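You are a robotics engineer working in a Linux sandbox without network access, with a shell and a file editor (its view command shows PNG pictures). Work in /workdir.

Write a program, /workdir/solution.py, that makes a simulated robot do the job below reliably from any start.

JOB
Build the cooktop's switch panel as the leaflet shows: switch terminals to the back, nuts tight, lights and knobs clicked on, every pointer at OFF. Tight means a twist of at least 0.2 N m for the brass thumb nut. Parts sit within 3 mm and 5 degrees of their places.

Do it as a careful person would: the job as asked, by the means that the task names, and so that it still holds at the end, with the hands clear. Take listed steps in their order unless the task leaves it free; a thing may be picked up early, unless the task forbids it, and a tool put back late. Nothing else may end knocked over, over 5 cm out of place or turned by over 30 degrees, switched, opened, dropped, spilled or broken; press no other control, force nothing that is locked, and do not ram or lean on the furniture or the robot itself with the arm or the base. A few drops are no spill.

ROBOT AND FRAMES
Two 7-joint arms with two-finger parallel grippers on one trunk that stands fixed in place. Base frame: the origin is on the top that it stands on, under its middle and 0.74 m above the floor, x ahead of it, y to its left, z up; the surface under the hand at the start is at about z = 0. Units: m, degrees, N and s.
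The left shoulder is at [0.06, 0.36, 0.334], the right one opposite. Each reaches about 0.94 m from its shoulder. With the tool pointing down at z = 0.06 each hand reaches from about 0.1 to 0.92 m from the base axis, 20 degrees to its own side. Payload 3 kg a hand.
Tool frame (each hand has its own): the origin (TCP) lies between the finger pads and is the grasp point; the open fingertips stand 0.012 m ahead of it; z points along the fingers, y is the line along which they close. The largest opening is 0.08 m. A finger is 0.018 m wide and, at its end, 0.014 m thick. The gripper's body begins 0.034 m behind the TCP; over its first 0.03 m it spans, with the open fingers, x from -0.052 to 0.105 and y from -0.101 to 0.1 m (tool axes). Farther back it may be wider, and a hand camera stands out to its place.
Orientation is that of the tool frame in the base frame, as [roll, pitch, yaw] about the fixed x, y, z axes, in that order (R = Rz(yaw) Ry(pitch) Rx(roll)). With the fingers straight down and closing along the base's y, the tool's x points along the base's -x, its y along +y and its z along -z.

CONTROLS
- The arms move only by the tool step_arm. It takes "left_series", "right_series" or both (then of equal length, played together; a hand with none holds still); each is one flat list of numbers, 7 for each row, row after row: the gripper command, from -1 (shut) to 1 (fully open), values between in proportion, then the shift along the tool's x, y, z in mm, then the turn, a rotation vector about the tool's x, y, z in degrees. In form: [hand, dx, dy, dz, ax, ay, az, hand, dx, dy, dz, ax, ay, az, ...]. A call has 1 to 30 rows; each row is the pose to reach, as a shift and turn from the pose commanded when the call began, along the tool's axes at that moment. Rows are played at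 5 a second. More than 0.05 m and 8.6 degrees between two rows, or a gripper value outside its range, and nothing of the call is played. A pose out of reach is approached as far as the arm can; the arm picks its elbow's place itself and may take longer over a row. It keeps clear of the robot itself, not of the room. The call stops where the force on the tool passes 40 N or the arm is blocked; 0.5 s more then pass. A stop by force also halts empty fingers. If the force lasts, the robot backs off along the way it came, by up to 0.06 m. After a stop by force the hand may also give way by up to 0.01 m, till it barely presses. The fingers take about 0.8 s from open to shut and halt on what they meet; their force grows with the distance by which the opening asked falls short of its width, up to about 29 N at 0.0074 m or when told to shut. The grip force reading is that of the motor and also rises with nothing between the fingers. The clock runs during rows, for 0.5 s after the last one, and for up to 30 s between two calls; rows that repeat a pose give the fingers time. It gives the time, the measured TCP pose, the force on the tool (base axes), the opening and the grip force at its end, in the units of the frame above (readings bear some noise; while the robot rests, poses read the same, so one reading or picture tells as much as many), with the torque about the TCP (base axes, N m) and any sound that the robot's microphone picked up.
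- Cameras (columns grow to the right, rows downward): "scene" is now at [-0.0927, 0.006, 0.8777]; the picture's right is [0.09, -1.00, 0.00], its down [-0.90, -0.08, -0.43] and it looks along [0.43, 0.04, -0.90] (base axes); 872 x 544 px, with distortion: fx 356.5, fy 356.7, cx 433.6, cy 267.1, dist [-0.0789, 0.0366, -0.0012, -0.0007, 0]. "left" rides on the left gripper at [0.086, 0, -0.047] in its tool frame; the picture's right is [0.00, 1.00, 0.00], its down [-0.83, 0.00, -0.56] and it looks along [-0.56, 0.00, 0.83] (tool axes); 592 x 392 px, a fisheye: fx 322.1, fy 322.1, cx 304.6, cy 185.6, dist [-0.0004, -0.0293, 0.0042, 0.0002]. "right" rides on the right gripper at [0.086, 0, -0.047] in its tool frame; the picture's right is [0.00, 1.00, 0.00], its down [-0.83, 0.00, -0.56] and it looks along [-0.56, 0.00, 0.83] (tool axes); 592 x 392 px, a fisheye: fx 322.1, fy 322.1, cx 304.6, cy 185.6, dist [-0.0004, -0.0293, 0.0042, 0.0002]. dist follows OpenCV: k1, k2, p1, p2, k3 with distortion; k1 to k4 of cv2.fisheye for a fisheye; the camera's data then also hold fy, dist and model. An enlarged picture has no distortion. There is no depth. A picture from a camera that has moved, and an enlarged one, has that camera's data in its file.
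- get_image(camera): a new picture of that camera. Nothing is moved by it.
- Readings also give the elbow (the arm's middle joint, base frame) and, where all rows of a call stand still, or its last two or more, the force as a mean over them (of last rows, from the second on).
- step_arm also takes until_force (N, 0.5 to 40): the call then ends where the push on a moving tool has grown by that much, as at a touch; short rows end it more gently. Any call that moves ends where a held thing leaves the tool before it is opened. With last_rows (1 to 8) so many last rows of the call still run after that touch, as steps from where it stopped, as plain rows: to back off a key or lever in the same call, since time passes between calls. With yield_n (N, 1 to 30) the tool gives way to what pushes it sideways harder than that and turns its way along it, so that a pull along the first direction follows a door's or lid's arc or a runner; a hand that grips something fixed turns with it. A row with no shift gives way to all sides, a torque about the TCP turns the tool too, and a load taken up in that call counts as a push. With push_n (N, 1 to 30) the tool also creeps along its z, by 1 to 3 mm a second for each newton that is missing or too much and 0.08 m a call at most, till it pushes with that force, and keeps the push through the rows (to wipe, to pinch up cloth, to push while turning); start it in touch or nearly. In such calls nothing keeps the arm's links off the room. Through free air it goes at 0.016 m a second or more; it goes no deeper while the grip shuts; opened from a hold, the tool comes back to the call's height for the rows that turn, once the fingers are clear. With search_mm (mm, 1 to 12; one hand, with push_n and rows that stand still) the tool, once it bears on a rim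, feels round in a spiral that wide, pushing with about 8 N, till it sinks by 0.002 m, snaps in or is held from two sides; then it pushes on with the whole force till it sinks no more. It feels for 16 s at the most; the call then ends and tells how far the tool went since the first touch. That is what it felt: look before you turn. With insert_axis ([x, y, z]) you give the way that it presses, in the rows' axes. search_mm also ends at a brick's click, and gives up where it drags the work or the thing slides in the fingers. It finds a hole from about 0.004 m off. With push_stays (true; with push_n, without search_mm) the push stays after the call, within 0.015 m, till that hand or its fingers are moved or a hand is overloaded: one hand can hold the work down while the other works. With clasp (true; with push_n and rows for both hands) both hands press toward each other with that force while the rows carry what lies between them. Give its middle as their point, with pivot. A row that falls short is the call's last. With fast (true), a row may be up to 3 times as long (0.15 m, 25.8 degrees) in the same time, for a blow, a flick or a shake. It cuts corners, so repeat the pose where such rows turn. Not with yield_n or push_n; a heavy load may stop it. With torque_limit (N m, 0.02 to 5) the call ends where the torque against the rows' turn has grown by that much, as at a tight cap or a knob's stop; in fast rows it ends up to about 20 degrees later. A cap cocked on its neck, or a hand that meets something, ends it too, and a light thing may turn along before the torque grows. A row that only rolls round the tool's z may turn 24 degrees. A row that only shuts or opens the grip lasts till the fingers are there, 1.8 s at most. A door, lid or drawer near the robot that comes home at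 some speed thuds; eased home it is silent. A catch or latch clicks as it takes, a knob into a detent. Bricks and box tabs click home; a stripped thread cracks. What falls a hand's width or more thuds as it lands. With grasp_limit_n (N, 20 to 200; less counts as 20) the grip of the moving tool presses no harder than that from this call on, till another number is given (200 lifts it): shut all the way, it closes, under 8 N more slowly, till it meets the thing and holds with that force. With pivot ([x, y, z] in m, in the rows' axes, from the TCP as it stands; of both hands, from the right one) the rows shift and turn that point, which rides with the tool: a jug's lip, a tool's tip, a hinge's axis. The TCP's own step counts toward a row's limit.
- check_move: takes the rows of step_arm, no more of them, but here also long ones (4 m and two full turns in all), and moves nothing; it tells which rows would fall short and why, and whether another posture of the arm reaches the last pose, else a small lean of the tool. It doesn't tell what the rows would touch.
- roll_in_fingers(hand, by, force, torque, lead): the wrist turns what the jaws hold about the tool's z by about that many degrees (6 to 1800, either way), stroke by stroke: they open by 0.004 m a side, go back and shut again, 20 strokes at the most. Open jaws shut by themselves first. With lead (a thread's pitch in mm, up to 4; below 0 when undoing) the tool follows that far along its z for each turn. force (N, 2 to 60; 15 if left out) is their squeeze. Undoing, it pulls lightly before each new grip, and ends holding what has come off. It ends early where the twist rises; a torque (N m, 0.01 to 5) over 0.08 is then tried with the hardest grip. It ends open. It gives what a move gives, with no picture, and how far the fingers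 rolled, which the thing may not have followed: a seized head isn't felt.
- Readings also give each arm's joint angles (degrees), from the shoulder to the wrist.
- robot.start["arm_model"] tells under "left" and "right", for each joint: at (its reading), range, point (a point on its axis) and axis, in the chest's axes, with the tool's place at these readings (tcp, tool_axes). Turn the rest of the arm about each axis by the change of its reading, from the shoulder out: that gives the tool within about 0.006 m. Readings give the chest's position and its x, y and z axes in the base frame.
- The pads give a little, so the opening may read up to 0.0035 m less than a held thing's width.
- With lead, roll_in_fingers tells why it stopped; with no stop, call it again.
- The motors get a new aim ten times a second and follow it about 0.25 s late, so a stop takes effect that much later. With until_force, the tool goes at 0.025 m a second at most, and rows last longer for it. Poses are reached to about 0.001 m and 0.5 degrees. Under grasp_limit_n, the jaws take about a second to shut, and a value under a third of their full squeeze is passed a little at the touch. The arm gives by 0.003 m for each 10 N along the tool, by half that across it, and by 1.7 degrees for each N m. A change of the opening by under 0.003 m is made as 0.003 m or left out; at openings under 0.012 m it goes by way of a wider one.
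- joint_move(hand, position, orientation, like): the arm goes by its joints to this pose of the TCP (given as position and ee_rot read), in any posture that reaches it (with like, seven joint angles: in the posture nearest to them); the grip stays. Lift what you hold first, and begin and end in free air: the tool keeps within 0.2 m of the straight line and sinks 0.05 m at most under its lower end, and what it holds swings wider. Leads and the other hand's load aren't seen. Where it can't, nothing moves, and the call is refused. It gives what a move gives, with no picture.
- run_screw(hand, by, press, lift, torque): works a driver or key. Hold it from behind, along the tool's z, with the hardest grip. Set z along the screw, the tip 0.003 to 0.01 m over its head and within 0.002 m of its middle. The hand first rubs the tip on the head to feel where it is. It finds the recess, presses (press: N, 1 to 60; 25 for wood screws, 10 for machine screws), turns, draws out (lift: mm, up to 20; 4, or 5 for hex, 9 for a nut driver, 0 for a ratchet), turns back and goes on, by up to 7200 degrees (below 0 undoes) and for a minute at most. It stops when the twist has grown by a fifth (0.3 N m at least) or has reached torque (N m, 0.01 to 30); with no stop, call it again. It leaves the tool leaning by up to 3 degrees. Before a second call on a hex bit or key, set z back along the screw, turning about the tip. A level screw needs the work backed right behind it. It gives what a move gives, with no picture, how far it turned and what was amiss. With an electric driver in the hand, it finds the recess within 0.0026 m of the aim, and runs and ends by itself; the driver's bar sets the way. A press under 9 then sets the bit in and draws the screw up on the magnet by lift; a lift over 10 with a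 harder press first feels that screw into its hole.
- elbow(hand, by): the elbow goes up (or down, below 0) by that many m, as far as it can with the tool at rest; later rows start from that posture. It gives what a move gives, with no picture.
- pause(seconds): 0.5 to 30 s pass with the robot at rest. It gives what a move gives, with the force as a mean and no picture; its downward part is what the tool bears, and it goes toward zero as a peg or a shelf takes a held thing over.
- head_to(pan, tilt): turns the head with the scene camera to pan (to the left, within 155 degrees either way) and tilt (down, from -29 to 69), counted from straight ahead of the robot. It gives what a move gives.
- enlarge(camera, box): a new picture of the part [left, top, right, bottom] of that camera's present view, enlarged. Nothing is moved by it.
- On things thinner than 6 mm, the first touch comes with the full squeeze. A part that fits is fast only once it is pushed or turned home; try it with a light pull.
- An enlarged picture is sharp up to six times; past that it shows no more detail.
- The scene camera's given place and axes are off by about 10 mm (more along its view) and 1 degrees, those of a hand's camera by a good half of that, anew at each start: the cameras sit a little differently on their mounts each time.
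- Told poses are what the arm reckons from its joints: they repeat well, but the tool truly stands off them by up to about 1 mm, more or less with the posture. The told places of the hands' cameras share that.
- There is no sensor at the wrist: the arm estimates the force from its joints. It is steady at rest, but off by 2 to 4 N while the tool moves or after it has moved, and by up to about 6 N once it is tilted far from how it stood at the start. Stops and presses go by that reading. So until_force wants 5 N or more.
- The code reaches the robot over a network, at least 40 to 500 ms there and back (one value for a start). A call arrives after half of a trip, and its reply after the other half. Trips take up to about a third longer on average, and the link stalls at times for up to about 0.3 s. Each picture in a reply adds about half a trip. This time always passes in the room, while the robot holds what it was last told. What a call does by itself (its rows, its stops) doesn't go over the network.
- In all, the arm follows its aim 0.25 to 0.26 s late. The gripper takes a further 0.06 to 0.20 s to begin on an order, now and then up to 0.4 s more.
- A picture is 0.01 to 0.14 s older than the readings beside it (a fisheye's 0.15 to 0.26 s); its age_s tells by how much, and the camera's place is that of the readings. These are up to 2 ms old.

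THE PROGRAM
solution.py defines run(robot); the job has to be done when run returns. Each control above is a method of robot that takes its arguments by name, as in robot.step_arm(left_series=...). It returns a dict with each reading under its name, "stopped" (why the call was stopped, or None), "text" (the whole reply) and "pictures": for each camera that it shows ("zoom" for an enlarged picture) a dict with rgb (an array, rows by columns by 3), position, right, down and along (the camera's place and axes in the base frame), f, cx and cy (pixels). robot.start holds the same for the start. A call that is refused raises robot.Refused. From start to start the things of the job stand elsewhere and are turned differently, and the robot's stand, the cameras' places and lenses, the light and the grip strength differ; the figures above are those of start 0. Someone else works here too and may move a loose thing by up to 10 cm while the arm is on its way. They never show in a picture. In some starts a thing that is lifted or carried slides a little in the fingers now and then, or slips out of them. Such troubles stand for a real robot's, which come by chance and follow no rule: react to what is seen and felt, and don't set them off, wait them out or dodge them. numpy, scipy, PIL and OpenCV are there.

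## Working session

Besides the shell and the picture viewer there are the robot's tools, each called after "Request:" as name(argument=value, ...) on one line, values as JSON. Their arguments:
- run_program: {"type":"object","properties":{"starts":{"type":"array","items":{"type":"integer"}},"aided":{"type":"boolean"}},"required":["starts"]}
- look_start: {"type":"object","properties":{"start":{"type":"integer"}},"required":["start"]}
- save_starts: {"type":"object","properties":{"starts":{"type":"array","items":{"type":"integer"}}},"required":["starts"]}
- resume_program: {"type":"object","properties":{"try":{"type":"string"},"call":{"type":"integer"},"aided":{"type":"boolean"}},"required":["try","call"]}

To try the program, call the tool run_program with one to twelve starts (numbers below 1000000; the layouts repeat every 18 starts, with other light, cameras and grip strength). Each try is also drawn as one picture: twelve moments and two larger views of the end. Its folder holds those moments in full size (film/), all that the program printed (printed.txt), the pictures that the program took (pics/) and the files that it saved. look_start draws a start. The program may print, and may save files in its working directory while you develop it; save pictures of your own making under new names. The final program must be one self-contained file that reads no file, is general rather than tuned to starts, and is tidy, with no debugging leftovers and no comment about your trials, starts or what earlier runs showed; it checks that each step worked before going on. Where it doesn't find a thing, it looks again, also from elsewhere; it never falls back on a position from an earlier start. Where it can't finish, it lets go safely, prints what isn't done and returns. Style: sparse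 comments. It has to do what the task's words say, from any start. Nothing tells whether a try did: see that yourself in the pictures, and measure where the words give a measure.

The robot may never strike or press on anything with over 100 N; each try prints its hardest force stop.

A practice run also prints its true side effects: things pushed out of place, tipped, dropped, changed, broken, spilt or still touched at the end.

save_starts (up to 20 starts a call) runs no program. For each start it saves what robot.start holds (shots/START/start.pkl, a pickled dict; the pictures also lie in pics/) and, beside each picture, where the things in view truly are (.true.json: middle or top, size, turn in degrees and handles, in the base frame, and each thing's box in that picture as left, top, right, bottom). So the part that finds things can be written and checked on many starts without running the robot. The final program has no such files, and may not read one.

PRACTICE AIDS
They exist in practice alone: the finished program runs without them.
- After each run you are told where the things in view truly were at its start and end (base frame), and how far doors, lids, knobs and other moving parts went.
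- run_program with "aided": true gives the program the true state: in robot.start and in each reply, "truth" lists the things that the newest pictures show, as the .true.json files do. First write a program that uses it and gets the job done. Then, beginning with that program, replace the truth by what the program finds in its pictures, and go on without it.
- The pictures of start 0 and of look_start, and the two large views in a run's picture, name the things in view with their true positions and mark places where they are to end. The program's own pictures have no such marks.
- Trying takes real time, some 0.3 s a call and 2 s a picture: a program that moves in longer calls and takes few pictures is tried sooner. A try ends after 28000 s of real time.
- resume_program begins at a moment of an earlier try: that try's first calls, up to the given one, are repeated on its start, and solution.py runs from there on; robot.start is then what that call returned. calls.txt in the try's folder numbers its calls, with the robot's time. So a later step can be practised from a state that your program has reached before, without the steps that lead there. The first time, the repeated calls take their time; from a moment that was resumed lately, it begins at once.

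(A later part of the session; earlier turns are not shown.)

```bash
cd /workdir/dev; cat sight.py
```

```text
from view import *


# ----------------------------------------------------------------- looking

NEEDED = {"brown switch": 2, "white switch": 2, "plate": 1, "nut": 2, "red light": 1, "orange light": 1,
          "ring": 4, "knob": 4}
LOOSE = [(SWITCH, 0), (PLATE, 16), (NUT, 0), (RING, 0), (KNOB, 0), (LYING_LIGHT, 0), (HOLDER, 0)]
HOLES = [shift(0, y, 20) for y in (-22, 22)]
KINDS = {name: kind for name in NEEDED for kind in (SWITCH, PLATE, NUT, LIGHT, RING, KNOB) if kind.name in name}
TELLTALES = {NUT: "brass", RING: "black", LIGHT: "lamp"}
SURE, LIKELY = 0.8, 0.55  # scores of a part that is located in several views
SKINS = {SWITCH: "solid", PLATE: "grey", KNOB: "grey", **TELLTALES}


def leeway(kind, length, angle):
    """A twist within the plane that a part rests on."""
    round_ = kind.symmetric and kind is not LYING_LIGHT
    return length, length, 0, 0, 0, 0 if round_ else min(angle, 100 * length / np.ptp(kind.cloud[:, 1]))


def overlap(a, b):
    return any((abs(carry(inv(p.pose), q.pose[:3, 3])[:2] - p.kind.middle) < p.kind.half + 5).all()
               for p, q in ((a, b), (b, a))) and {a.kind, b.kind} not in ({HOLDER, LIGHT}, {PLATE, REST})


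def recognise(view, kind, pose):
    """The part that a likely pose shows, fitted to its edges."""
    pose, support = fit([view], kind, pose, leeway(kind, 3, 10))
    place = np.array([[*pose[:2, 3], heading(pose[:3, 0]) + yaw] for yaw in (0, 90, 180, 270)])
    scores = view.likeness(kind, place, pose[2, 3])
    if kind is SWITCH:
        fits = [fit([view], kind, pose @ turn("z", yaw), leeway(kind, 1.5, 3)) for yaw in (0, 90, 180, 270)]
        best = np.argmax(scores * [share for _, share in fits])
        (pose, support), scores = fits[best], scores[best:]
    if not leeway(kind, 1, 1)[5]:
        pose = shift(*pose[:3, 3])
    part = Part(kind, pose, score=np.sqrt(scores[0]) * support)
    if kind is SWITCH:
        housing = np.vstack([kind.looks[1][2]] + [around((-22, 22), (-20, 20), 4) + [0, 0, z] for z in (8, 14, 20)])
        housing = housing[~np.any([s.hides(carry(inv(pose), view.pose[:3, 3]), housing) for s in kind.solids], 0)]
        tint = view.tint(carry(pose, housing)) - view.tint(carry(pose, around((-40, 40), (-40, 40), 4)))
        part.colour = "white" if tint @ (-2, 2, 1) > 0.1 else "brown"
    elif kind in (LIGHT, LYING_LIGHT):
        part.colour = "red" if view.share("red", carry(pose, kind.looks[0][2])) > 0.5 else "orange"
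    return part


class Sight(Planner):
    """Keeps track of where the parts are."""

    def __init__(self, robot):
        super().__init__(robot)
        self.lenses, self.mounts, self.panels = {}, {}, {}
        self.errors = {camera: np.zeros(6) for camera in ("scene", "left", "right")}
        self.leaflet = None
        self.wanted, self.examined = NEEDED, []

    def picture(self, camera):
        self.lenses[camera] = view = View(self.call("get_image", camera=camera)["pictures"][camera])
        view.pose = view.told @ twist(self.errors[camera])
        return view

    def look(self, arm, point, radii, screens=()):
        """An enlarged picture of a box around a point, from an arm's camera or else the head's."""
        camera = arm.side if arm else "scene"
        lens = self.lenses.get(camera) or self.picture(camera)
        if arm:
            lens.told = arm.pose @ self.mounts.setdefault(camera, inv(arm.pose) @ lens.told)
            screens = [*screens] + [box(*zip(low, high)).moved(arm.pose)
                                    for low, high, _ in zip(*hand_boxes(arm.gap))][:6]
        corners = point + np.multiply(radii, list(itertools.product((-1, 0, 1), repeat=3)))
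        pixels = np.clip(lens.project(corners, lens.told @ twist(self.errors[camera])), 0, lens.size)
        if np.ptp(pixels, axis=0).min() < 20:
            raise Trouble("what is to be looked at is out of view")
        frame = np.r_[pixels.min(0), pixels.max(0)].astype(int).tolist()
        view = View(self.call("enlarge", camera=camera, box=frame)["pictures"]["zoom"], screens)
        view.pose, view.postures = view.told @ twist(self.errors[camera]), [arm.joints for arm in self.arms]
        return view

    def blocked(self, eye, points, postures):
        """Which points the robot's own body hides from an eye."""
        balls = np.vstack([POLE[:8, 1:5]] + [np.c_[arm.balls(joints), arm.body[:, 4]][arm.body[:, 0] < 7]
                                           for arm, joints in zip(self.arms, postures)])
        ways, to_balls = points - eye, balls[:, :3] - eye
        along = np.clip(ways @ to_balls.T / (ways ** 2).sum(1)[:, None], 0, 1)
        return (norm(along[..., None] * ways[:, None] - to_balls, axis=2) < balls[:, 3] + 8).any(1)

    def vantage(self, arms, point, distance, yaws, best_lean=10):
        """The easiest way to point a hand at a point from a distance."""
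        for leans in ((best_lean,), (-best_lean, 30), (45,)):
            ways = []
            for arm, yaw, lean in itertools.product(arms, yaws, leans):
                tool = shift(*point) @ turn("z", yaw) @ DOWN @ turn("y", lean) @ shift(z=-distance)
                way = arm.lowest(tool) > TRAVEL_FLOOR and self.way_along(arm, [tool])
                if way:
                    postures = [way.joints if a is arm else way.beside for a in self.arms]
                    if not self.blocked(carry(tool, (86, 0, -47)), np.array([point]), postures)[0]:
                        way.cost += 0.15 * abs(way.joints - arm.joints).max()
                        ways.append(way)
            if ways:
                return cheapest(ways)
        return None

    def correct(self, camera, sightings, pose, doubt):
        """Fits a camera's place on its mount, and the pose of what it saw, to traced edges."""
        def misfit(v):
            moved = pose @ shift(*v[6:8]) @ turn("z", v[8])
            return np.concatenate([v / doubt] + [view.misfit(traced, moved, view.told @ twist(v[:6]))
                                                 * 8 / np.sqrt(len(traced[0])) for view, traced in sightings])

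        v = least_squares(misfit, np.r_[self.errors[camera], 0, 0, 0]).x
        self.errors[camera] = v[:6]
        return pose @ shift(*v[6:8]) @ turn("z", v[8])

    def calibrate(self, arm, part):
        """Finds how the hand's camera sits by looking at a part from several sides; gives the part's pose."""
        pose, sightings = part.pose, []
        radii = np.r_[part.kind.half + 25, 20]
        for yaw in sorted(range(0, 360, 45), key=lambda yaw: (yaw + 45) % 360):
            count = len(sightings)
            aside = (0, 1, -1)[count % 3] * 0.3 * part.kind.half[1]
            way = self.vantage([arm], carry(pose, (0, aside, 15)), (110, 190)[count % 2] if count else 270, [yaw])
            try:
                if not way:
                    continue
                self.enter(way)
                view = self.look(arm, pose[:3, 3], np.minimum(radii, 110) if count else radii + 45)
            except Trouble:
                continue
            seen = pose
            if not count:
                hits = view.find(part.kind, *((c - 210, c + 210) for c in pose[:2, 3]), pose[2, 3])
                seen = next((hit for score, hit in hits if score > 0.1 and apart(hit, pose)[0] < 90), pose)
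            seen, _ = fit([view], part.kind, seen, np.add(leeway(part.kind, 9, 6), (0, 0, 9, 0, 0, 0)))
            seen, support = fit([view], part.kind, seen, (1.5, 1.5, 1.5, 1, 1, 1))
            if support > 0.45:
                sightings.append((view, view.trace(part.kind, seen)))
                if not count:
                    pose = shift(*seen[:2, 3], pose[2, 3]) @ turn("z", heading(seen[:3, 0]))
                pose = self.correct(arm.side, sightings, pose, [6, 6, 6, 0.6, 0.6, 0.6, 99, 99, 99])
        return pose if len(sightings) > 2 else None

    def prepare(self, arm, part=None):
        """Calibrates an arm's camera before its first use: on the panel if it gets there, else on a part."""
        if arm.side in self.panels:
            return
        seen = self.calibrate(arm, self.panel)
        if seen is None and (part is None or self.calibrate(arm, part) is None):
            raise Trouble(f"the {arm.side} camera could not be calibrated")
        self.panels[arm.side] = self.panel.pose if seen is None else seen

    def stow(self):
        for arm in sorted(self.arms, key=lambda arm: arm.parking is not None):
            self.travel(arm, STOWED)

    def find_panel(self):
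        self.stow()
        for pan, tilt in ((-10, 62), (-35, 60), (20, 64), (-10, 50)):
            self.call("head_to", pan=pan, tilt=tilt)
            hits = self.picture("scene").find(PANEL, (0, 700), (-1000, 1000))
            if hits and hits[0][0] > 0.06:
                view = self.look(None, hits[0][1][:3, 3], (130, 230, 20))
                pose, support = fit([view], PANEL, hits[0][1], leeway(PANEL, 5, 2))
                if support > 0.4:
                    self.panel = Part(PANEL, pose, fixed=True)
                    self.parts.append(self.panel)
                    return view.trace(PANEL, pose), view
        raise Trouble("the panel was not found")

    def find_leaflet(self, view):
        view.pose = view.told @ twist(self.errors["scene"])
        guess = np.r_[carry(self.panel.pose, (260, 0, 0))[:2], heading(self.panel.pose[:3, 0])]
        (x, y, yaw), _ = best_of(lambda places: view.likeness(LEAFLET, places, 0), guess, (130, 190, 20), 6000, 5)
        self.leaflet = fit([view], LEAFLET, shift(x, y) @ turn("z", yaw), leeway(LEAFLET, 8, 2))[0]
        self.furnish(self.panel.pose, self.leaflet)

    def orient(self):
        """Finds the panel, and by it how the head's camera sits."""
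        traced, view = self.find_panel()
        self.find_leaflet(self.lenses["scene"])
        tiles = self.tiles()
        arms = sorted(self.arms, key=lambda arm: abs(norm(self.panel.spot - arm.shoulder[:2]) - 480))
        self.prepare(arms[0])
        self.panel.pose = self.panels[arms[0].side]
        if norm(self.panel.spot - arms[1].shoulder[:2]) < 780:
            with contextlib.suppress(Trouble):
                self.prepare(arms[1])
        self.correct("scene", [(view, traced)], self.panel.pose, [10, 10, 12, 1, 1, 0.6, 0.2, 0.2, 0.05])
        self.find_leaflet(self.lenses["scene"])
        return self.survey(tiles)

    def tiles(self):
        centres = carry(self.panel.pose, [(x, y, 0) for y in (0, 330, -400) for x in (190, -130)])
        return [(self.look(None, centre, (225, 230, 10)), centre) for centre in centres]

    def survey(self, tiles):
        """Notes what the head's pictures show; gives the spots of the bench that they leave unseen."""
        for view, centre in tiles:
            view.pose = view.told @ twist(self.errors["scene"])
            self.note(view, centre, 260)
        spots = self.spots()
        hidden = [self.blocked(view.pose[:3, 3], spots + step, view.postures) for step in circle(25, 0, count=4)]
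        return spots[np.any(hidden, 0)]

    def spots(self):
        spots = carry(self.panel.pose, area(WORK_X, WORK_Y, 0, 30))
        return spots[np.min([norm(spots[:, :2] - arm.shoulder[:2], axis=1) for arm in self.arms], 0) > 105]

    def on_bench(self, point):
        x, y, _ = carry(inv(self.panel.pose), point)
        depth, side, _ = carry(inv(self.leaflet), point)
        return (WORK_X[0] - 30 < x < WORK_X[1] + 50 and WORK_Y[0] < y < WORK_Y[1] + 80
                and (depth < 0 or abs(side) > 210))

    def note(self, view, centre, radius):
        """Updates the list of parts from a picture; gives those that it shows."""
        xs, ys = ((c - radius, c + radius) for c in centre[:2])
        hits = [(kind, Part(kind, pose)) for kind, z in LOOSE + [(PLATE, 0)] * bool(view.screens)
                for score, pose in view.find(kind, xs, ys, z) if score > 0.2]
        seen = [recognise(view, kind, hit.pose) for kind, hit in hits
                if self.on_bench(hit.pose[:3, 3])
                and not any((p.fixed or p.stray) and overlap(p, hit) for p in self.parts)]
        for holder in [p for p in seen + self.parts if p.kind is HOLDER and p.score > 0.35]:
            for hole in (holder.pose @ hole for hole in HOLES):
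                if view.share("lamp", carry(hole, LIGHT.looks[0][2])) > 0.4:
                    seen.append(recognise(view, LIGHT, hole))
        shown = []
        for part in sorted(seen, key=lambda part: -part.score):
            if part.score < 0.35 or any(overlap(part, other) for other in shown):
                continue
            rivals = [other for other in self.parts if overlap(part, other)]
            same = next((other for other in rivals if other.kind is part.kind), None)
            if same and (view.screens or part.score > same.score):
                same.pose, same.colour, same.score = part.pose, part.colour, part.score
            elif not same and all(part.score > other.score for other in rivals):
                self.parts = [other for other in self.parts if other not in rivals] + [part]
                same = part
            shown += [same] if same else []
        self.parts = [part for part in self.parts if part.fixed or part in shown
                      or norm(part.spot - centre[:2]) > radius or not self.gone(view, part)]
        return shown

    def gone(self, view, part):
        """Whether a hand's picture shows bare bench in place of a part."""
        points = carry(part.pose, part.kind.looks[0][2])
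        return (view.screens and part.kind is not HOLDER and not part.stray and not view.hidden(points).any()
                and view.shows(view.project(points), 20).all() and view.share("wood", points) > 0.8)

    def count(self, name):
        return sum(part.name == name for part in self.parts)

    def missing(self):
        return any(self.count(name) < count for name, count in self.wanted.items())

    def evidence(self, view, name):
        """For each pixel: up to 1 where something unknown shows, -1 on bare bench, 0 where that cannot be told."""
        kind, wood = KINDS[name], view.colours["wood"]
        known = view.silhouette(self.scenery + [solid for part in self.parts for solid in part.solids])
        alike = view.silhouette(view.screens + [s for part in self.parts if part.kind is kind for s in part.solids])
        telltale = ramp(view.colours[TELLTALES[kind]], 0.4, 0.9) if kind in TELLTALES else 0
        odd = np.maximum(telltale, 0.4 if kind in TELLTALES else 1)
        return np.where(alike, 0, np.where(known, telltale - 0.5 * wood, odd * (1 - wood) - wood)).astype(np.float32)

    def suspects(self, views, name, centre, radius, heights):
        """Points where pictures show something unknown of a part's size, the likeliest first."""
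        ticks = [np.arange(c - radius, c + radius, 2.0) for c in centre[:2]]
        grid = np.stack(np.meshgrid(*ticks, heights), -1).transpose(2, 0, 1, 3)
        maps, size = [self.evidence(view, name) for view in views], min(norm(KINDS[name].half), 26)
        blobs = []
        for level in grid:
            plan = np.mean([np.nan_to_num(view.sample(m, level)) for view, m in zip(views, maps)], 0).clip(0)
            blobs.append(cv2.GaussianBlur(plan, (0, 0), size / 4) - cv2.GaussianBlur(plan, (0, 0), size * 0.7))
        level, blobs = np.argmax(blobs, 0), np.max(blobs, 0)
        rows, columns = np.nonzero((blobs > 0.1) & (blobs == cv2.dilate(blobs, np.ones((15, 15)))))
        points = grid[level[rows, columns], rows, columns][np.argsort(-blobs[rows, columns])]
        hidden = self.blocked(views[0].pose[:3, 3], points, views[0].postures)
        return [point for point in points[~hidden] if self.on_bench(point)]

    def locate(self, views, name, point, guess):
        """The best pose for a part that lies anyhow near a point, and how well it matches."""
        kind, things = KINDS[name], cKDTree(self.cloud())
        maps = [self.evidence(view, name) for view in views]
        cloud = np.vstack([solid.filling() for solid in kind.solids if solid.top > solid.low]) - kind.centre
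        cloud = cloud[::len(cloud) // 150 + 1]
        swing = np.minimum(1000 / np.ptp(cloud, axis=0)[[1, 0, 1]], 16)

        def inside(trials):
            points = cloud @ Rotation.from_rotvec(-trials[:, 3:], degrees=True).as_matrix() + trials[:, None, :3]
            seen = np.mean([np.nan_to_num(view.sample(m, points)).mean(1) for view, m in zip(views, maps)], 0)
            return seen + 0.05 * np.minimum(points[..., 2].min(1), 0)

        def refined(middle):
            pose = middle @ shift(*-kind.centre)
            for scale in (1, 0.4):
                pose, support = fit(views, kind, pose, scale * np.r_[4, 4, 4, swing], pose @ shift(*kind.centre))
            middle = pose @ shift(*kind.centre)
            return support + 0.3 * inside(untwist(middle)[None])[0], middle

        def judged(middle):
            part = Part(kind, middle @ shift(*-kind.centre))
            lowest, skin = part.cloud[:, 2].min(), carry(part.pose, kind.solids[0].filling())
            if lowest < -3 or min(lowest, things.query(part.cloud)[0].min() - 4) > 3:
                return part.pose, 0
            score = np.mean([fit([view], kind, part.pose, (0.7, 0.7, 0.7, 0, 0, 0))[1] * view.explained(m, part.solids)
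                             * ramp(view.share(SKINS[kind], skin), 0, 0.25) for view, m in zip(views, maps)])
            return part.pose, score + 0.3 * inside(untwist(middle)[None])[0]

        seeds = [best_of(inside, np.r_[suspect, v], (8, 8, 8, 50, 50, 50), 150, 14, 0.8)
                 for suspect in self.suspects(views, name, point, 80, np.arange(5, 76, 6.0))[:2]
                 for v in Rotation.random(24, 0).as_rotvec(degrees=True)]
        starts = [twist(seed) for seed, _ in sorted(seeds, key=lambda seed: -seed[1])[:14]]
        if guess is not None:
            middle = guess @ shift(*kind.centre)
            starts += [middle] + [shift(*self.random.normal(0, 10, 2), -self.random.uniform(0, middle[2, 3])) @ middle
                                  @ twist(np.r_[0, 0, 0, self.random.normal(0, swing)]) for _ in range(8)]
        for view in views:
            view.screens += [solid for part in self.parts for solid in part.solids if solid.top > solid.low
                             and norm(solid.vertices() - point, axis=1).min() < 70 + 130 * (part.kind is PLATE)]
        best, found = (None, 0), []
        for _ in range(5):
            found = sorted(found + [refined(start) for start in starts], key=lambda hit: -hit[0])
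            found = [hit for i, hit in enumerate(found)
                     if all(max(apart(hit[1], other[1]) / np.array([2, 8])) > 1 for other in found[:i])][:4]
            best = max([best] + [judged(middle) for _, middle in found], key=lambda hit: hit[1])
            if best[1] > SURE or not found:
                break
            flips = [np.eye(4)] * 2 + [turn(axis, angle) for axis, angle in (("z", 90), ("z", 180), ("x", 180))]
            starts = [middle @ twist(self.random.normal(0, np.r_[4, 4, 4, 0.8 * swing])) @ flip
                      for _, middle in found[:3] for flip in flips]
        return best

    def examine(self, name, point, guess=None):
        """Looks at a point from three sides, and gives the part of that name if it lies there."""
        kind, views = KINDS[name], []
        radius = 190 if kind is PLATE else 70
        for yaw in (0, 120, 240):
            way = self.vantage(self.arms, point, 75 + radius, yaw + np.array([-30, 0, 30]), -12)
            with contextlib.suppress(Trouble):
                if way:
                    self.enter(way)
                    self.grip(way.arm, 80)
                    views.append(self.look(way.arm, point, (radius, radius, 30)))
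        pose, score = self.locate(views, name, point, guess) if len(views) > 1 else (None, 0)
        if score < LIKELY:
            return None
        if kind is RING and tilt(pose) > 90:
            pose = pose @ shift(z=8.3) @ turn("x", 180)
        if kind.unrest(pose) < 12 and carry(pose, kind.cloud)[:, 2].min() < (21 if kind is PLATE else 3):
            for view in views:
                for part in self.note(view, pose[:2, 3], 100 if kind is PLATE else 40):
                    if part.kind.name == kind.name and norm(part.spot - pose[:2, 3]) < 12:
                        part.colour = name.removesuffix(kind.name).strip()
                        return part
        if kind.symmetric:
            pose = pose @ turn("z", heading(pose[2]))
        if kind is LIGHT and kind.unrest(pose) < 30:
            kind, pose = LYING_LIGHT, pose @ inv(LYING)
        self.parts.append(Part(kind, pose, name.removesuffix(kind.name).strip(), stray=True))
        return self.parts[-1]

    def follow(self, view, name, centre, radius):
        """Examines what is unknown in a picture, as long as a part is missing."""
        for point in self.suspects([view], name, centre, radius, [10.0])[:3]:
            if self.missing() and all(norm(point - other) > 30 for other in self.examined):
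                self.examined.append(point)
                self.examine(name, point)

    def sweep(self, spots, views, lost=None):
        """Looks at spots of the bench with the hands' cameras till nothing is missing; lost may lie anyhow."""
        for _ in range(views):
            if not self.missing() or not len(spots):
                break
            near = norm(spots[:, None] - spots, axis=2) < 130
            point = spots[near.sum(1).argmax()]
            done = norm(spots - point, axis=1) < 45
            way = self.vantage(self.arms, point, 240, self.random.uniform(0, 45) + np.arange(0, 360, 45))
            try:
                if way:
                    self.enter(way)
                    self.grip(way.arm, 80)
                    view = self.look(way.arm, point, (150, 150, 10))
                    around_ = [spots + step for step in circle(25, 10, count=4)]
                    done |= (norm(spots - point, axis=1) < 190) & np.all(
                        [view.shows(view.project(s)) & ~view.hidden(s)
                         & ~self.blocked(view.pose[:3, 3], s, view.postures) for s in around_], 0)
                    if lost:
                        self.follow(view, lost, point, 220)
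                    if self.missing():
                        self.note(view, point, 220)
            except Trouble as trouble:
                print(f"A look failed: {trouble}.")
            spots = spots[~done]

    def search(self, name, last_seen):
        """Looks for one more part: around its last pose, then from the head, then all over from the hands."""
        self.wanted, self.examined, spots = {name: self.count(name) + 1}, [], self.spots()
        if last_seen is not None:
            point = carry(last_seen, KINDS[name].centre) * [1, 1, 0.4]
            self.examine(name, point, last_seen)
            self.sweep(spots[norm(spots - point, axis=1) < 160], 3, name)
        if self.missing():
            self.stow()
            tiles = self.tiles()
            unseen = self.survey(tiles)
            self.sweep(unseen, 6)
            for view, centre in tiles:
                self.follow(view, name, centre, 240)
            self.sweep(unseen, 8, name)
            self.sweep(spots, 25, name)
```

```bash
cd /workdir/dev; cat wrap.py dev.sh build.py ev.sh t_plan.py t_map.py; cat /tmp/m.py; ls ../runs | tail -20; nproc
```

```text
import sys,pickle,time,os,glob,traceback;sys.path.insert(0,'/workdir/dev')
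import job,parts
from job import *
from tru import from_truth
np.set_printoptions(precision=2,suppress=True,linewidth=220)
ALL={n:k for n,k in vars(parts).items() if isinstance(k,Kind)}
def save(j,path):
    class P(pickle.Pickler):
        def persistent_id(s,o):
            if o is getattr(j,'robot',P): return 'robot'
            if isinstance(o,Kind): return next(n for n,k in ALL.items() if k is o)
            if isinstance(o,View): o.__dict__.pop('colours',None)
    P(open(path,'wb')).dump(vars(j) if isinstance(j,Job) else j)
def load(path,robot=0):
    class U(pickle.Unpickler):
        def persistent_load(s,i): return robot if i=='robot' else ALL[i]
    return U(open(path,'rb')).load()
class Dev(Job):
    n=0;clock=0;truth=None;k=0;troubles=0
    def log(s,*a): print('[%d %.0fs]'%(s.n,s.clock),*a,file=open('log.txt','a'))
    def call(s,control,**a):
        t=time.time();s.n+=1
        try: r=super().call(control,**a)
        except Trouble as e:
            s.n-=isinstance(e,Refusal);s.log('REFUSED' if isinstance(e,Refusal) else 'DROP',e,a.get('position') and np.array(a['position'])*1000,a.get('like') and np.round(a['like']),[x.pose[:3,3] for x in s.arms]);raise
        s.clock=r.get('clock',s.clock);s.truth=r.get('truth',s.truth)
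        arm=next((x for x in s.arms if a.get('hand')==x.side or x.side+'_series' in a),None)
        o={k:v for k,v in a.items() if 'series' not in k and k not in('position','orientation','like','hand')}
        if arm and control!='check_move':
            s.log(control,arm.side[0],o or '',arm.pose[:3,3].round(1),'gap %.1f'%arm.gap,'F',np.array(r[arm.side+'_ft_force']),'Tz',r[arm.side+'_torque'][2],(r['stopped'] or '')[:110].replace('the force on the tool changed by as much as was asked','TOUCH').split('; the comm')[0],
                  *[l for l in r['text'].split('\n') if 'heard' in l or 'slid' in l],'J%s'%arm.joints.round() if control=='joint_move' else '')
        elif control=='check_move':
            if 'fall short' in r['text']: s.log(control,r['text'][:300])
        else: s.log(control,o)
        if control=='roll_in_fingers': s.log('   rolled',r.get('fingers rolled'))
        if 'search_mm' in a: s.log('   TEXT',[l for l in r['text'].split('\n') if not l.startswith(('left_','right_','chest','head','clock'))])
        return r
    def true(s,kind,pose):
        if not s.truth: return ''
        T=[t for t in s.truth if kind.name in t['name']]
        if not T: return ''
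        mid=carry(pose,(*kind.middle,(kind.cloud[:,2].min()+kind.height)/2))
        t=min(T,key=lambda t:norm(np.array(t['centre'])*1000-mid))
        return 'true-est %s yaw %.1f'%((np.array(t['centre'])*1000-mid).round(1),(t['yaw']+90-heading(pose[:3,0])+180)%360-180)
    def say(s,*a): s.log('##',*a)
    def dump(s,tag,d):
        s.k+=1
        d={k:v for k,v in d.items() if k!='self'};v=d.get('view')
        if v is not None:
            import copy;v=d['view']=copy.copy(v);v.__dict__.pop('colours',None);v.smooth=None
        d["truth"]=s.truth;save(d,'%s_%04d.pkl'%(tag,s.n))
    def report(s,d):
        if 'load' in d:
            a=s.load.arm.pose@shift(z=8.4);k=s.load.part.kind;ref=s.load.arm.pose@(s.load.seen if 'fits' in d else s.load.held)
            s.say('LOAD' if 'fits' in d else 'GRASPED',s.load.part.name,*['%.2f %s'%(su,untwist(inv(a)@p@inv(ref)@a)[[0,1,2,4]].round(1)) for p,su in d.get('fits',[(d['pose'],s.load.support)])],s.true(k,s.load.arm.pose@s.load.held))
            s.dump('load',{k:d[k] for k in('load','view','pose')})
        else:
            s.say('SEATED',d['part'].name,'%.2f'%d['support'],untwist(inv(d['seat'])@d['pose']),s.true(d['part'].kind,d['seat']));s.dump('seat',{k:d[k] for k in('part','view','pose','seat')})
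    def pick(s,load,way):
        s.say('PICK',load.part.name,'stray'*load.part.stray,load.arm.side,load.part.spot,'cost %.0f'%way.cost,'' if load.staging is None else ('staging',load.staging[:2,3],'tilt %.0f'%tilt(load.staging)))
        return super().pick(load,way)
    def note(s,view,centre,radius):
        r=super().note(view,centre,radius)
        s.say('NOTE',*['| %s %s %.0f sc%.2f %s'%(p.name,p.pose[:3,3].round(),heading(p.pose[:3,0]),p.score,s.true(p.kind,p.pose) if view.screens and norm(p.spot-centre[:2])<25 else '') for p in r]);return r
    def prepare(s,arm,part=None):
        new=arm.side not in s.panels;super().prepare(arm,part)
        if new: s.say('CAL',arm.side,s.errors[arm.side],untwist(s.panels[arm.side]))
    def recover(s):
        s.troubles+=1
        if s.troubles>6: raise LookupError('too many troubles')
        s.say('RECOVER',sys.exc_info()[1]);return super().recover()
    def search(s,name,last):
        s.say('SEARCH',name,last is not None and last[:3,3]);s.checkpoint(s.index,'lost%d'%s.n);r=super().search(name,last);return r
    def sweep(s,spots,views,lost=None): return super().sweep(spots,min(views,8),lost)
    def locate(s,views,name,point,guess):
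        import copy
        V=[copy.copy(v) for v in views]
        for v in V: v.smooth=None;v.screens=list(v.screens)
        save(dict(views=V,name=name,point=point,guess=guess,parts=s.parts,scenery=s.scenery,panel=s.panel,leaflet=s.leaflet,arms=s.arms,truth=s.truth),'exam_%04d.pkl'%s.n)
        t=time.time();pose,sc=super().locate(views,name,point,guess)
        s.say('LOCATE',name,point.round(),len(views),'%.2f'%sc,pose is not None and (pose[:3,3].round(),'tilt %.0f'%tilt(pose)),'%.0fs'%(time.time()-t),s.truths(name));return pose,sc
    def truths(s,name): return [(t['centre'],t['tilt']) for t in s.truth or [] if KINDS[name].name in t['name'] and t['tilt']>5]
    def low_line(s,way,*a):
        r=super().low_line(way,*a);s.say('LINE',r and np.array([p[:3,3] for p in r[::len(r)//5+1]+r[-1:]]).round().astype(int).tolist());return r
    inject=None
    def bring(s,way):
        if s.inject is None or s.load.staging is not None or s.load.part.stray: return super().bring(way)
        f,s.inject=s.inject,None;arm=way.arm;s.make_room(way)
        line=s.low_line(way,20,0)
        if not line: s.withdraw(arm);s.enter(way);line=[arm.aim]*3;f=1
        k=max(int(len(line)*f)-2,1);arm.retreat=[]
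        if k>1: s.glide(arm,*line[:k-1])
        a=s.series(arm,(line[k-1:]+line[-1:]*3)[:4]);r=np.reshape(a[arm.side+'_series'],(-1,7));r[:,0]=(arm.gap+7)/40-1;arm.opening=arm.gap+7
        s.call('step_arm',**{arm.side+'_series':r.ravel().tolist()});arm.aim=arm.pose;s.say('INJECTED',s.load.part.name,arm.pose[:3,3].round())
        raise Trouble('injected')
    def checkpoint(s,i,tag=None):
        s.call('pause',seconds=0.5);s.index=i;save(s,'state_%s.pkl'%(tag or '%02d'%i));s.say('CHECKPOINT',i,'call',s.n,time.strftime('%H:%M:%S'))
def main(robot,state=None,last=17,drops=(),seed=0):
    j=Dev(robot)
    if state:
        vars(j).update(load(state,robot))
        for a in j.arms: a.read(robot.start)
    else: j.begin();j.checkpoint(0)
    R=np.random.default_rng(seed+int(abs(j.panel.spot[1])))
    for i in range(j.index,last):
        try:
            j.troubles=0;j.inject=R.uniform(.15,1) if i in drops else None
            j.do(STEPS[i]);j.checkpoint(i+1)
        except Exception as e:
            j.say(traceback.format_exc());print('FAILED',i,repr(e));j.lost={}
            if j.load or not drops: break
            j.troubles=0;j.recover()
    if last==17: j.troubles=0;j.finish()
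    print('done at',j.clock,j.doubts)
#!/bin/bash
# dev.sh [args of wrap.main]
printf "import sys; sys.path.insert(0,'/workdir/dev')\nimport wrap\ndef run(robot): wrap.main(robot$1)\n" > /workdir/solution.py
import re,sys
out=[]
for n in 'core parts plan view sight job'.split():
    s=open('/workdir/dev/%s.py'%n).read()
    s=re.sub(r'^from \w+ import \*\n\n\n','',s,flags=re.M)
    s=re.sub(r'^ *self\.report\(locals\(\)\)\n','',s,flags=re.M)
    s=s.replace('    def report(self, a): pass\n\n','')
    out.append(s.rstrip('\n')+'\n')
s='\n\n'.join(out)
for i,l in enumerate(s.split('\n')):
    if len(l)>120: print('long',i+1,l[:60])
compile(s,'x','exec');open(sys.argv[1] if len(sys.argv)>1 else '/workdir/solution.py','w').write(s);print(s.count('\n'),'lines')
#!/bin/bash
# ev.sh RUN [pattern] [width]: the events of a run
for f in /workdir/runs/$1*/log.txt; do echo "== $f"; grep -E "${2:-RECOVER|LOCATE|INJECT|SEARCH|Error|stray}" $f | sed -E 's/  */ /g; s/\[ /[/g; s/\.([] ,])/\1/g; s/array//g; s/## //; s/np.float64//g' | cut -c1-${3:-150}; done
import sys,pickle,time,glob;sys.path.insert(0,'/workdir/dev')
from job import *
from tru import layout,from_truth
import multiprocessing as mp
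PAN=pickle.load(open('/workdir/dev/panels.pkl','rb'))
class R:
    def __init__(s,n): s.start=pickle.load(open('/workdir/shots/%d/start.pkl'%n,'rb'))
def world(s):
    j=Job(R(s));L=layout(s)
    for f in glob.glob('/workdir/runs/02[78]*start%d/survey.pkl'%s):
        T={}
        for p,t in pickle.load(open(f,'rb'))[0]:
            for x in t: T[x['name'],tuple(x['centre'])]=x
        L+=[p for p in from_truth(T.values()) if all(norm(p.spot-q.spot)>10 for q in L)]
    pl=[p for p in L if p.kind is PLATE][0]
    pan,leaf=PAN[s][:2] if s in PAN else (shift(304,pl.spot[1]-15),shift(565,pl.spot[1]-15))
    j.panel=Part(PANEL,pan,fixed=True);j.parts=L+[j.panel];j.furnish(pan,leaf);j.leaflet=leaf
    j.parts+=[Part(HOLDER,shift(z=-20)@shift(*p.pose[:3,3])@shift(0,-22),fixed=True) for p in L if p.kind is LIGHT]
    for a in j.arms: a.joints=PARKED.copy();a.pose=a.aim=a.tool(PARKED);a.parking=-75;j.panels[a.side]=pan
    return j
def one(s):
    j=world(s);out=[];t0=time.time()
    def pick(load,way): j.load=load;out.append('EARLY:%s%s%s%.0f,%s'%(load.part.name,load.part.spot.round(),load.arm.side[0],way.cost,way.poses[-1][:3,2].round(2)))
    def down(): j.load.part.pose=j.load.staging;j.load=None
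    j.pick,j.set_down,j.orient,j.sweep=pick,down,lambda:np.zeros((0,3)),lambda *a:0
    j.begin();out.append('(%.0fs)'%(time.time()-t0))
    for st in STEPS:
        P=[p for p in j.parts if p.name==st.name and not p.fixed];t=time.time()
        if not P: out.append('(no %s)'%st.name);continue
        c,load,way=j.direct(P,st);tag=''
        if not load:
            load,way=j.indirect(P,st);tag='*';c=way.cost if way else 0
        if not load: out.append('FAIL:%s@%s(%.0fs)'%(st.name,[p.spot.round().tolist() for p in P],time.time()-t));continue
        out.append('%s%s%s%.0f%s'%(st.kind.name[:2],tag,load.arm.side[0].upper(),c,'(%.0fs)'%(time.time()-t)*(time.time()-t>6)))
        a=load.arm;a.parking=None;j.other(a).parking=way.beside[0];j.other(a).joints=way.beside
        j.parts.remove(load.part)
        if st.kind is PLATE: j.parts.append(Part(REST,shift(z=-16)@load.part.pose,fixed=True))
        j.parts.append(Part(st.kind,j.panel.pose@st.seat,load.part.colour,fixed=True))
        if st.kind is LIGHT:
            p=j.parts[-1];w=cheapest(j.way_to(arm,j.panel.pose@st.seat@turn('z',y)@shift(z=22.5)@DOWN,0,j.cloud(p),16) for arm in j.arms for y in ANY_YAW)
            if not w: out.append('NOPRESS')
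    print(s,'y%.0f'%j.panel.spot[1],' '.join(out),'%.0fs'%(time.time()-t0),flush=True)
if __name__=='__main__':
    mp.Pool(2).map(one,[int(a) for a in sys.argv[1:]] or range(18),1)
from t_plan import *
# t_map.py START BUILT KIND: cost of the cheapest pickup around the right foot
def cell(a):
    s,built,name,r,th=a;j=world(s);j.parts=[j.panel]+[Part(st.kind,j.panel.pose@st.seat,fixed=True) for st in STEPS[:built]]
    p=Part(KINDS[name],shift(60,-360)@turn('z',th)@shift(r)@turn('z',-th+20));j.parts.append(p);t=time.time();P=[]
    for x in j.pickups(p,False,lambda:min([w.cost for _,w in P]+[np.inf])-40): P.append(x)
    if not P: return '   -    (%2.0f)'%(time.time()-t)
    l,w=min(P,key=lambda x:x[1].cost);return '%s%3.0f/%2.0f%s(%2.0f)'%(l.arm.side[0],w.cost,180-tilt(w.poses[-1]),'s' if abs((l.grasp.held@l.grasp.pose)[1,3])>1 else ' ',time.time()-t)
if __name__=='__main__':
    s,b,name=int(sys.argv[1]),int(sys.argv[2]),sys.argv[3];TH=(-60,-20,0,20,45,70);pool=mp.Pool(2)
    for r in map(int,sys.argv[4:]): print(r,*pool.map(cell,[(s,b,name,r,t) for t in TH],1),flush=True)
import sys;sys.path.insert(0,'/workdir/dev')
from t_map import *
G=[]
for yaw,lean,off,side in itertools.product(FINE_YAW,LEANS+(50,55,60),(0,-12,12),(0,47,-47,57,-57)):
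    g=Grasp(shift(0,0,14)@turn('z',yaw),0,True,lean,off,0,0,side);g.opening=80*(side!=0);g.cost=abs(lean)+abs(off)*3+(abs(side)>50)*30;G.append(g)
RING.grasps=sorted(G,key=lambda g:g.cost)
TH=(-60,-20,0,20,45,70);pool=mp.Pool(2)
for s,b in((8,0),(8,11),(3,11)):
    for r in (106,115,124,135): print(s,b,r,*pool.map(cell,[(s,b,'ring',r,t) for t in TH],1),flush=True)
030_start3
031_start3
032_start1
032_start2
032_start4
032_start6
033_start6
034_start0
035_start0
035_start1
036_start0
037_start0
037_start1
038_start12
038_start8
039_start0
039_start8
040_start8
041_start3
041_start8
2
```

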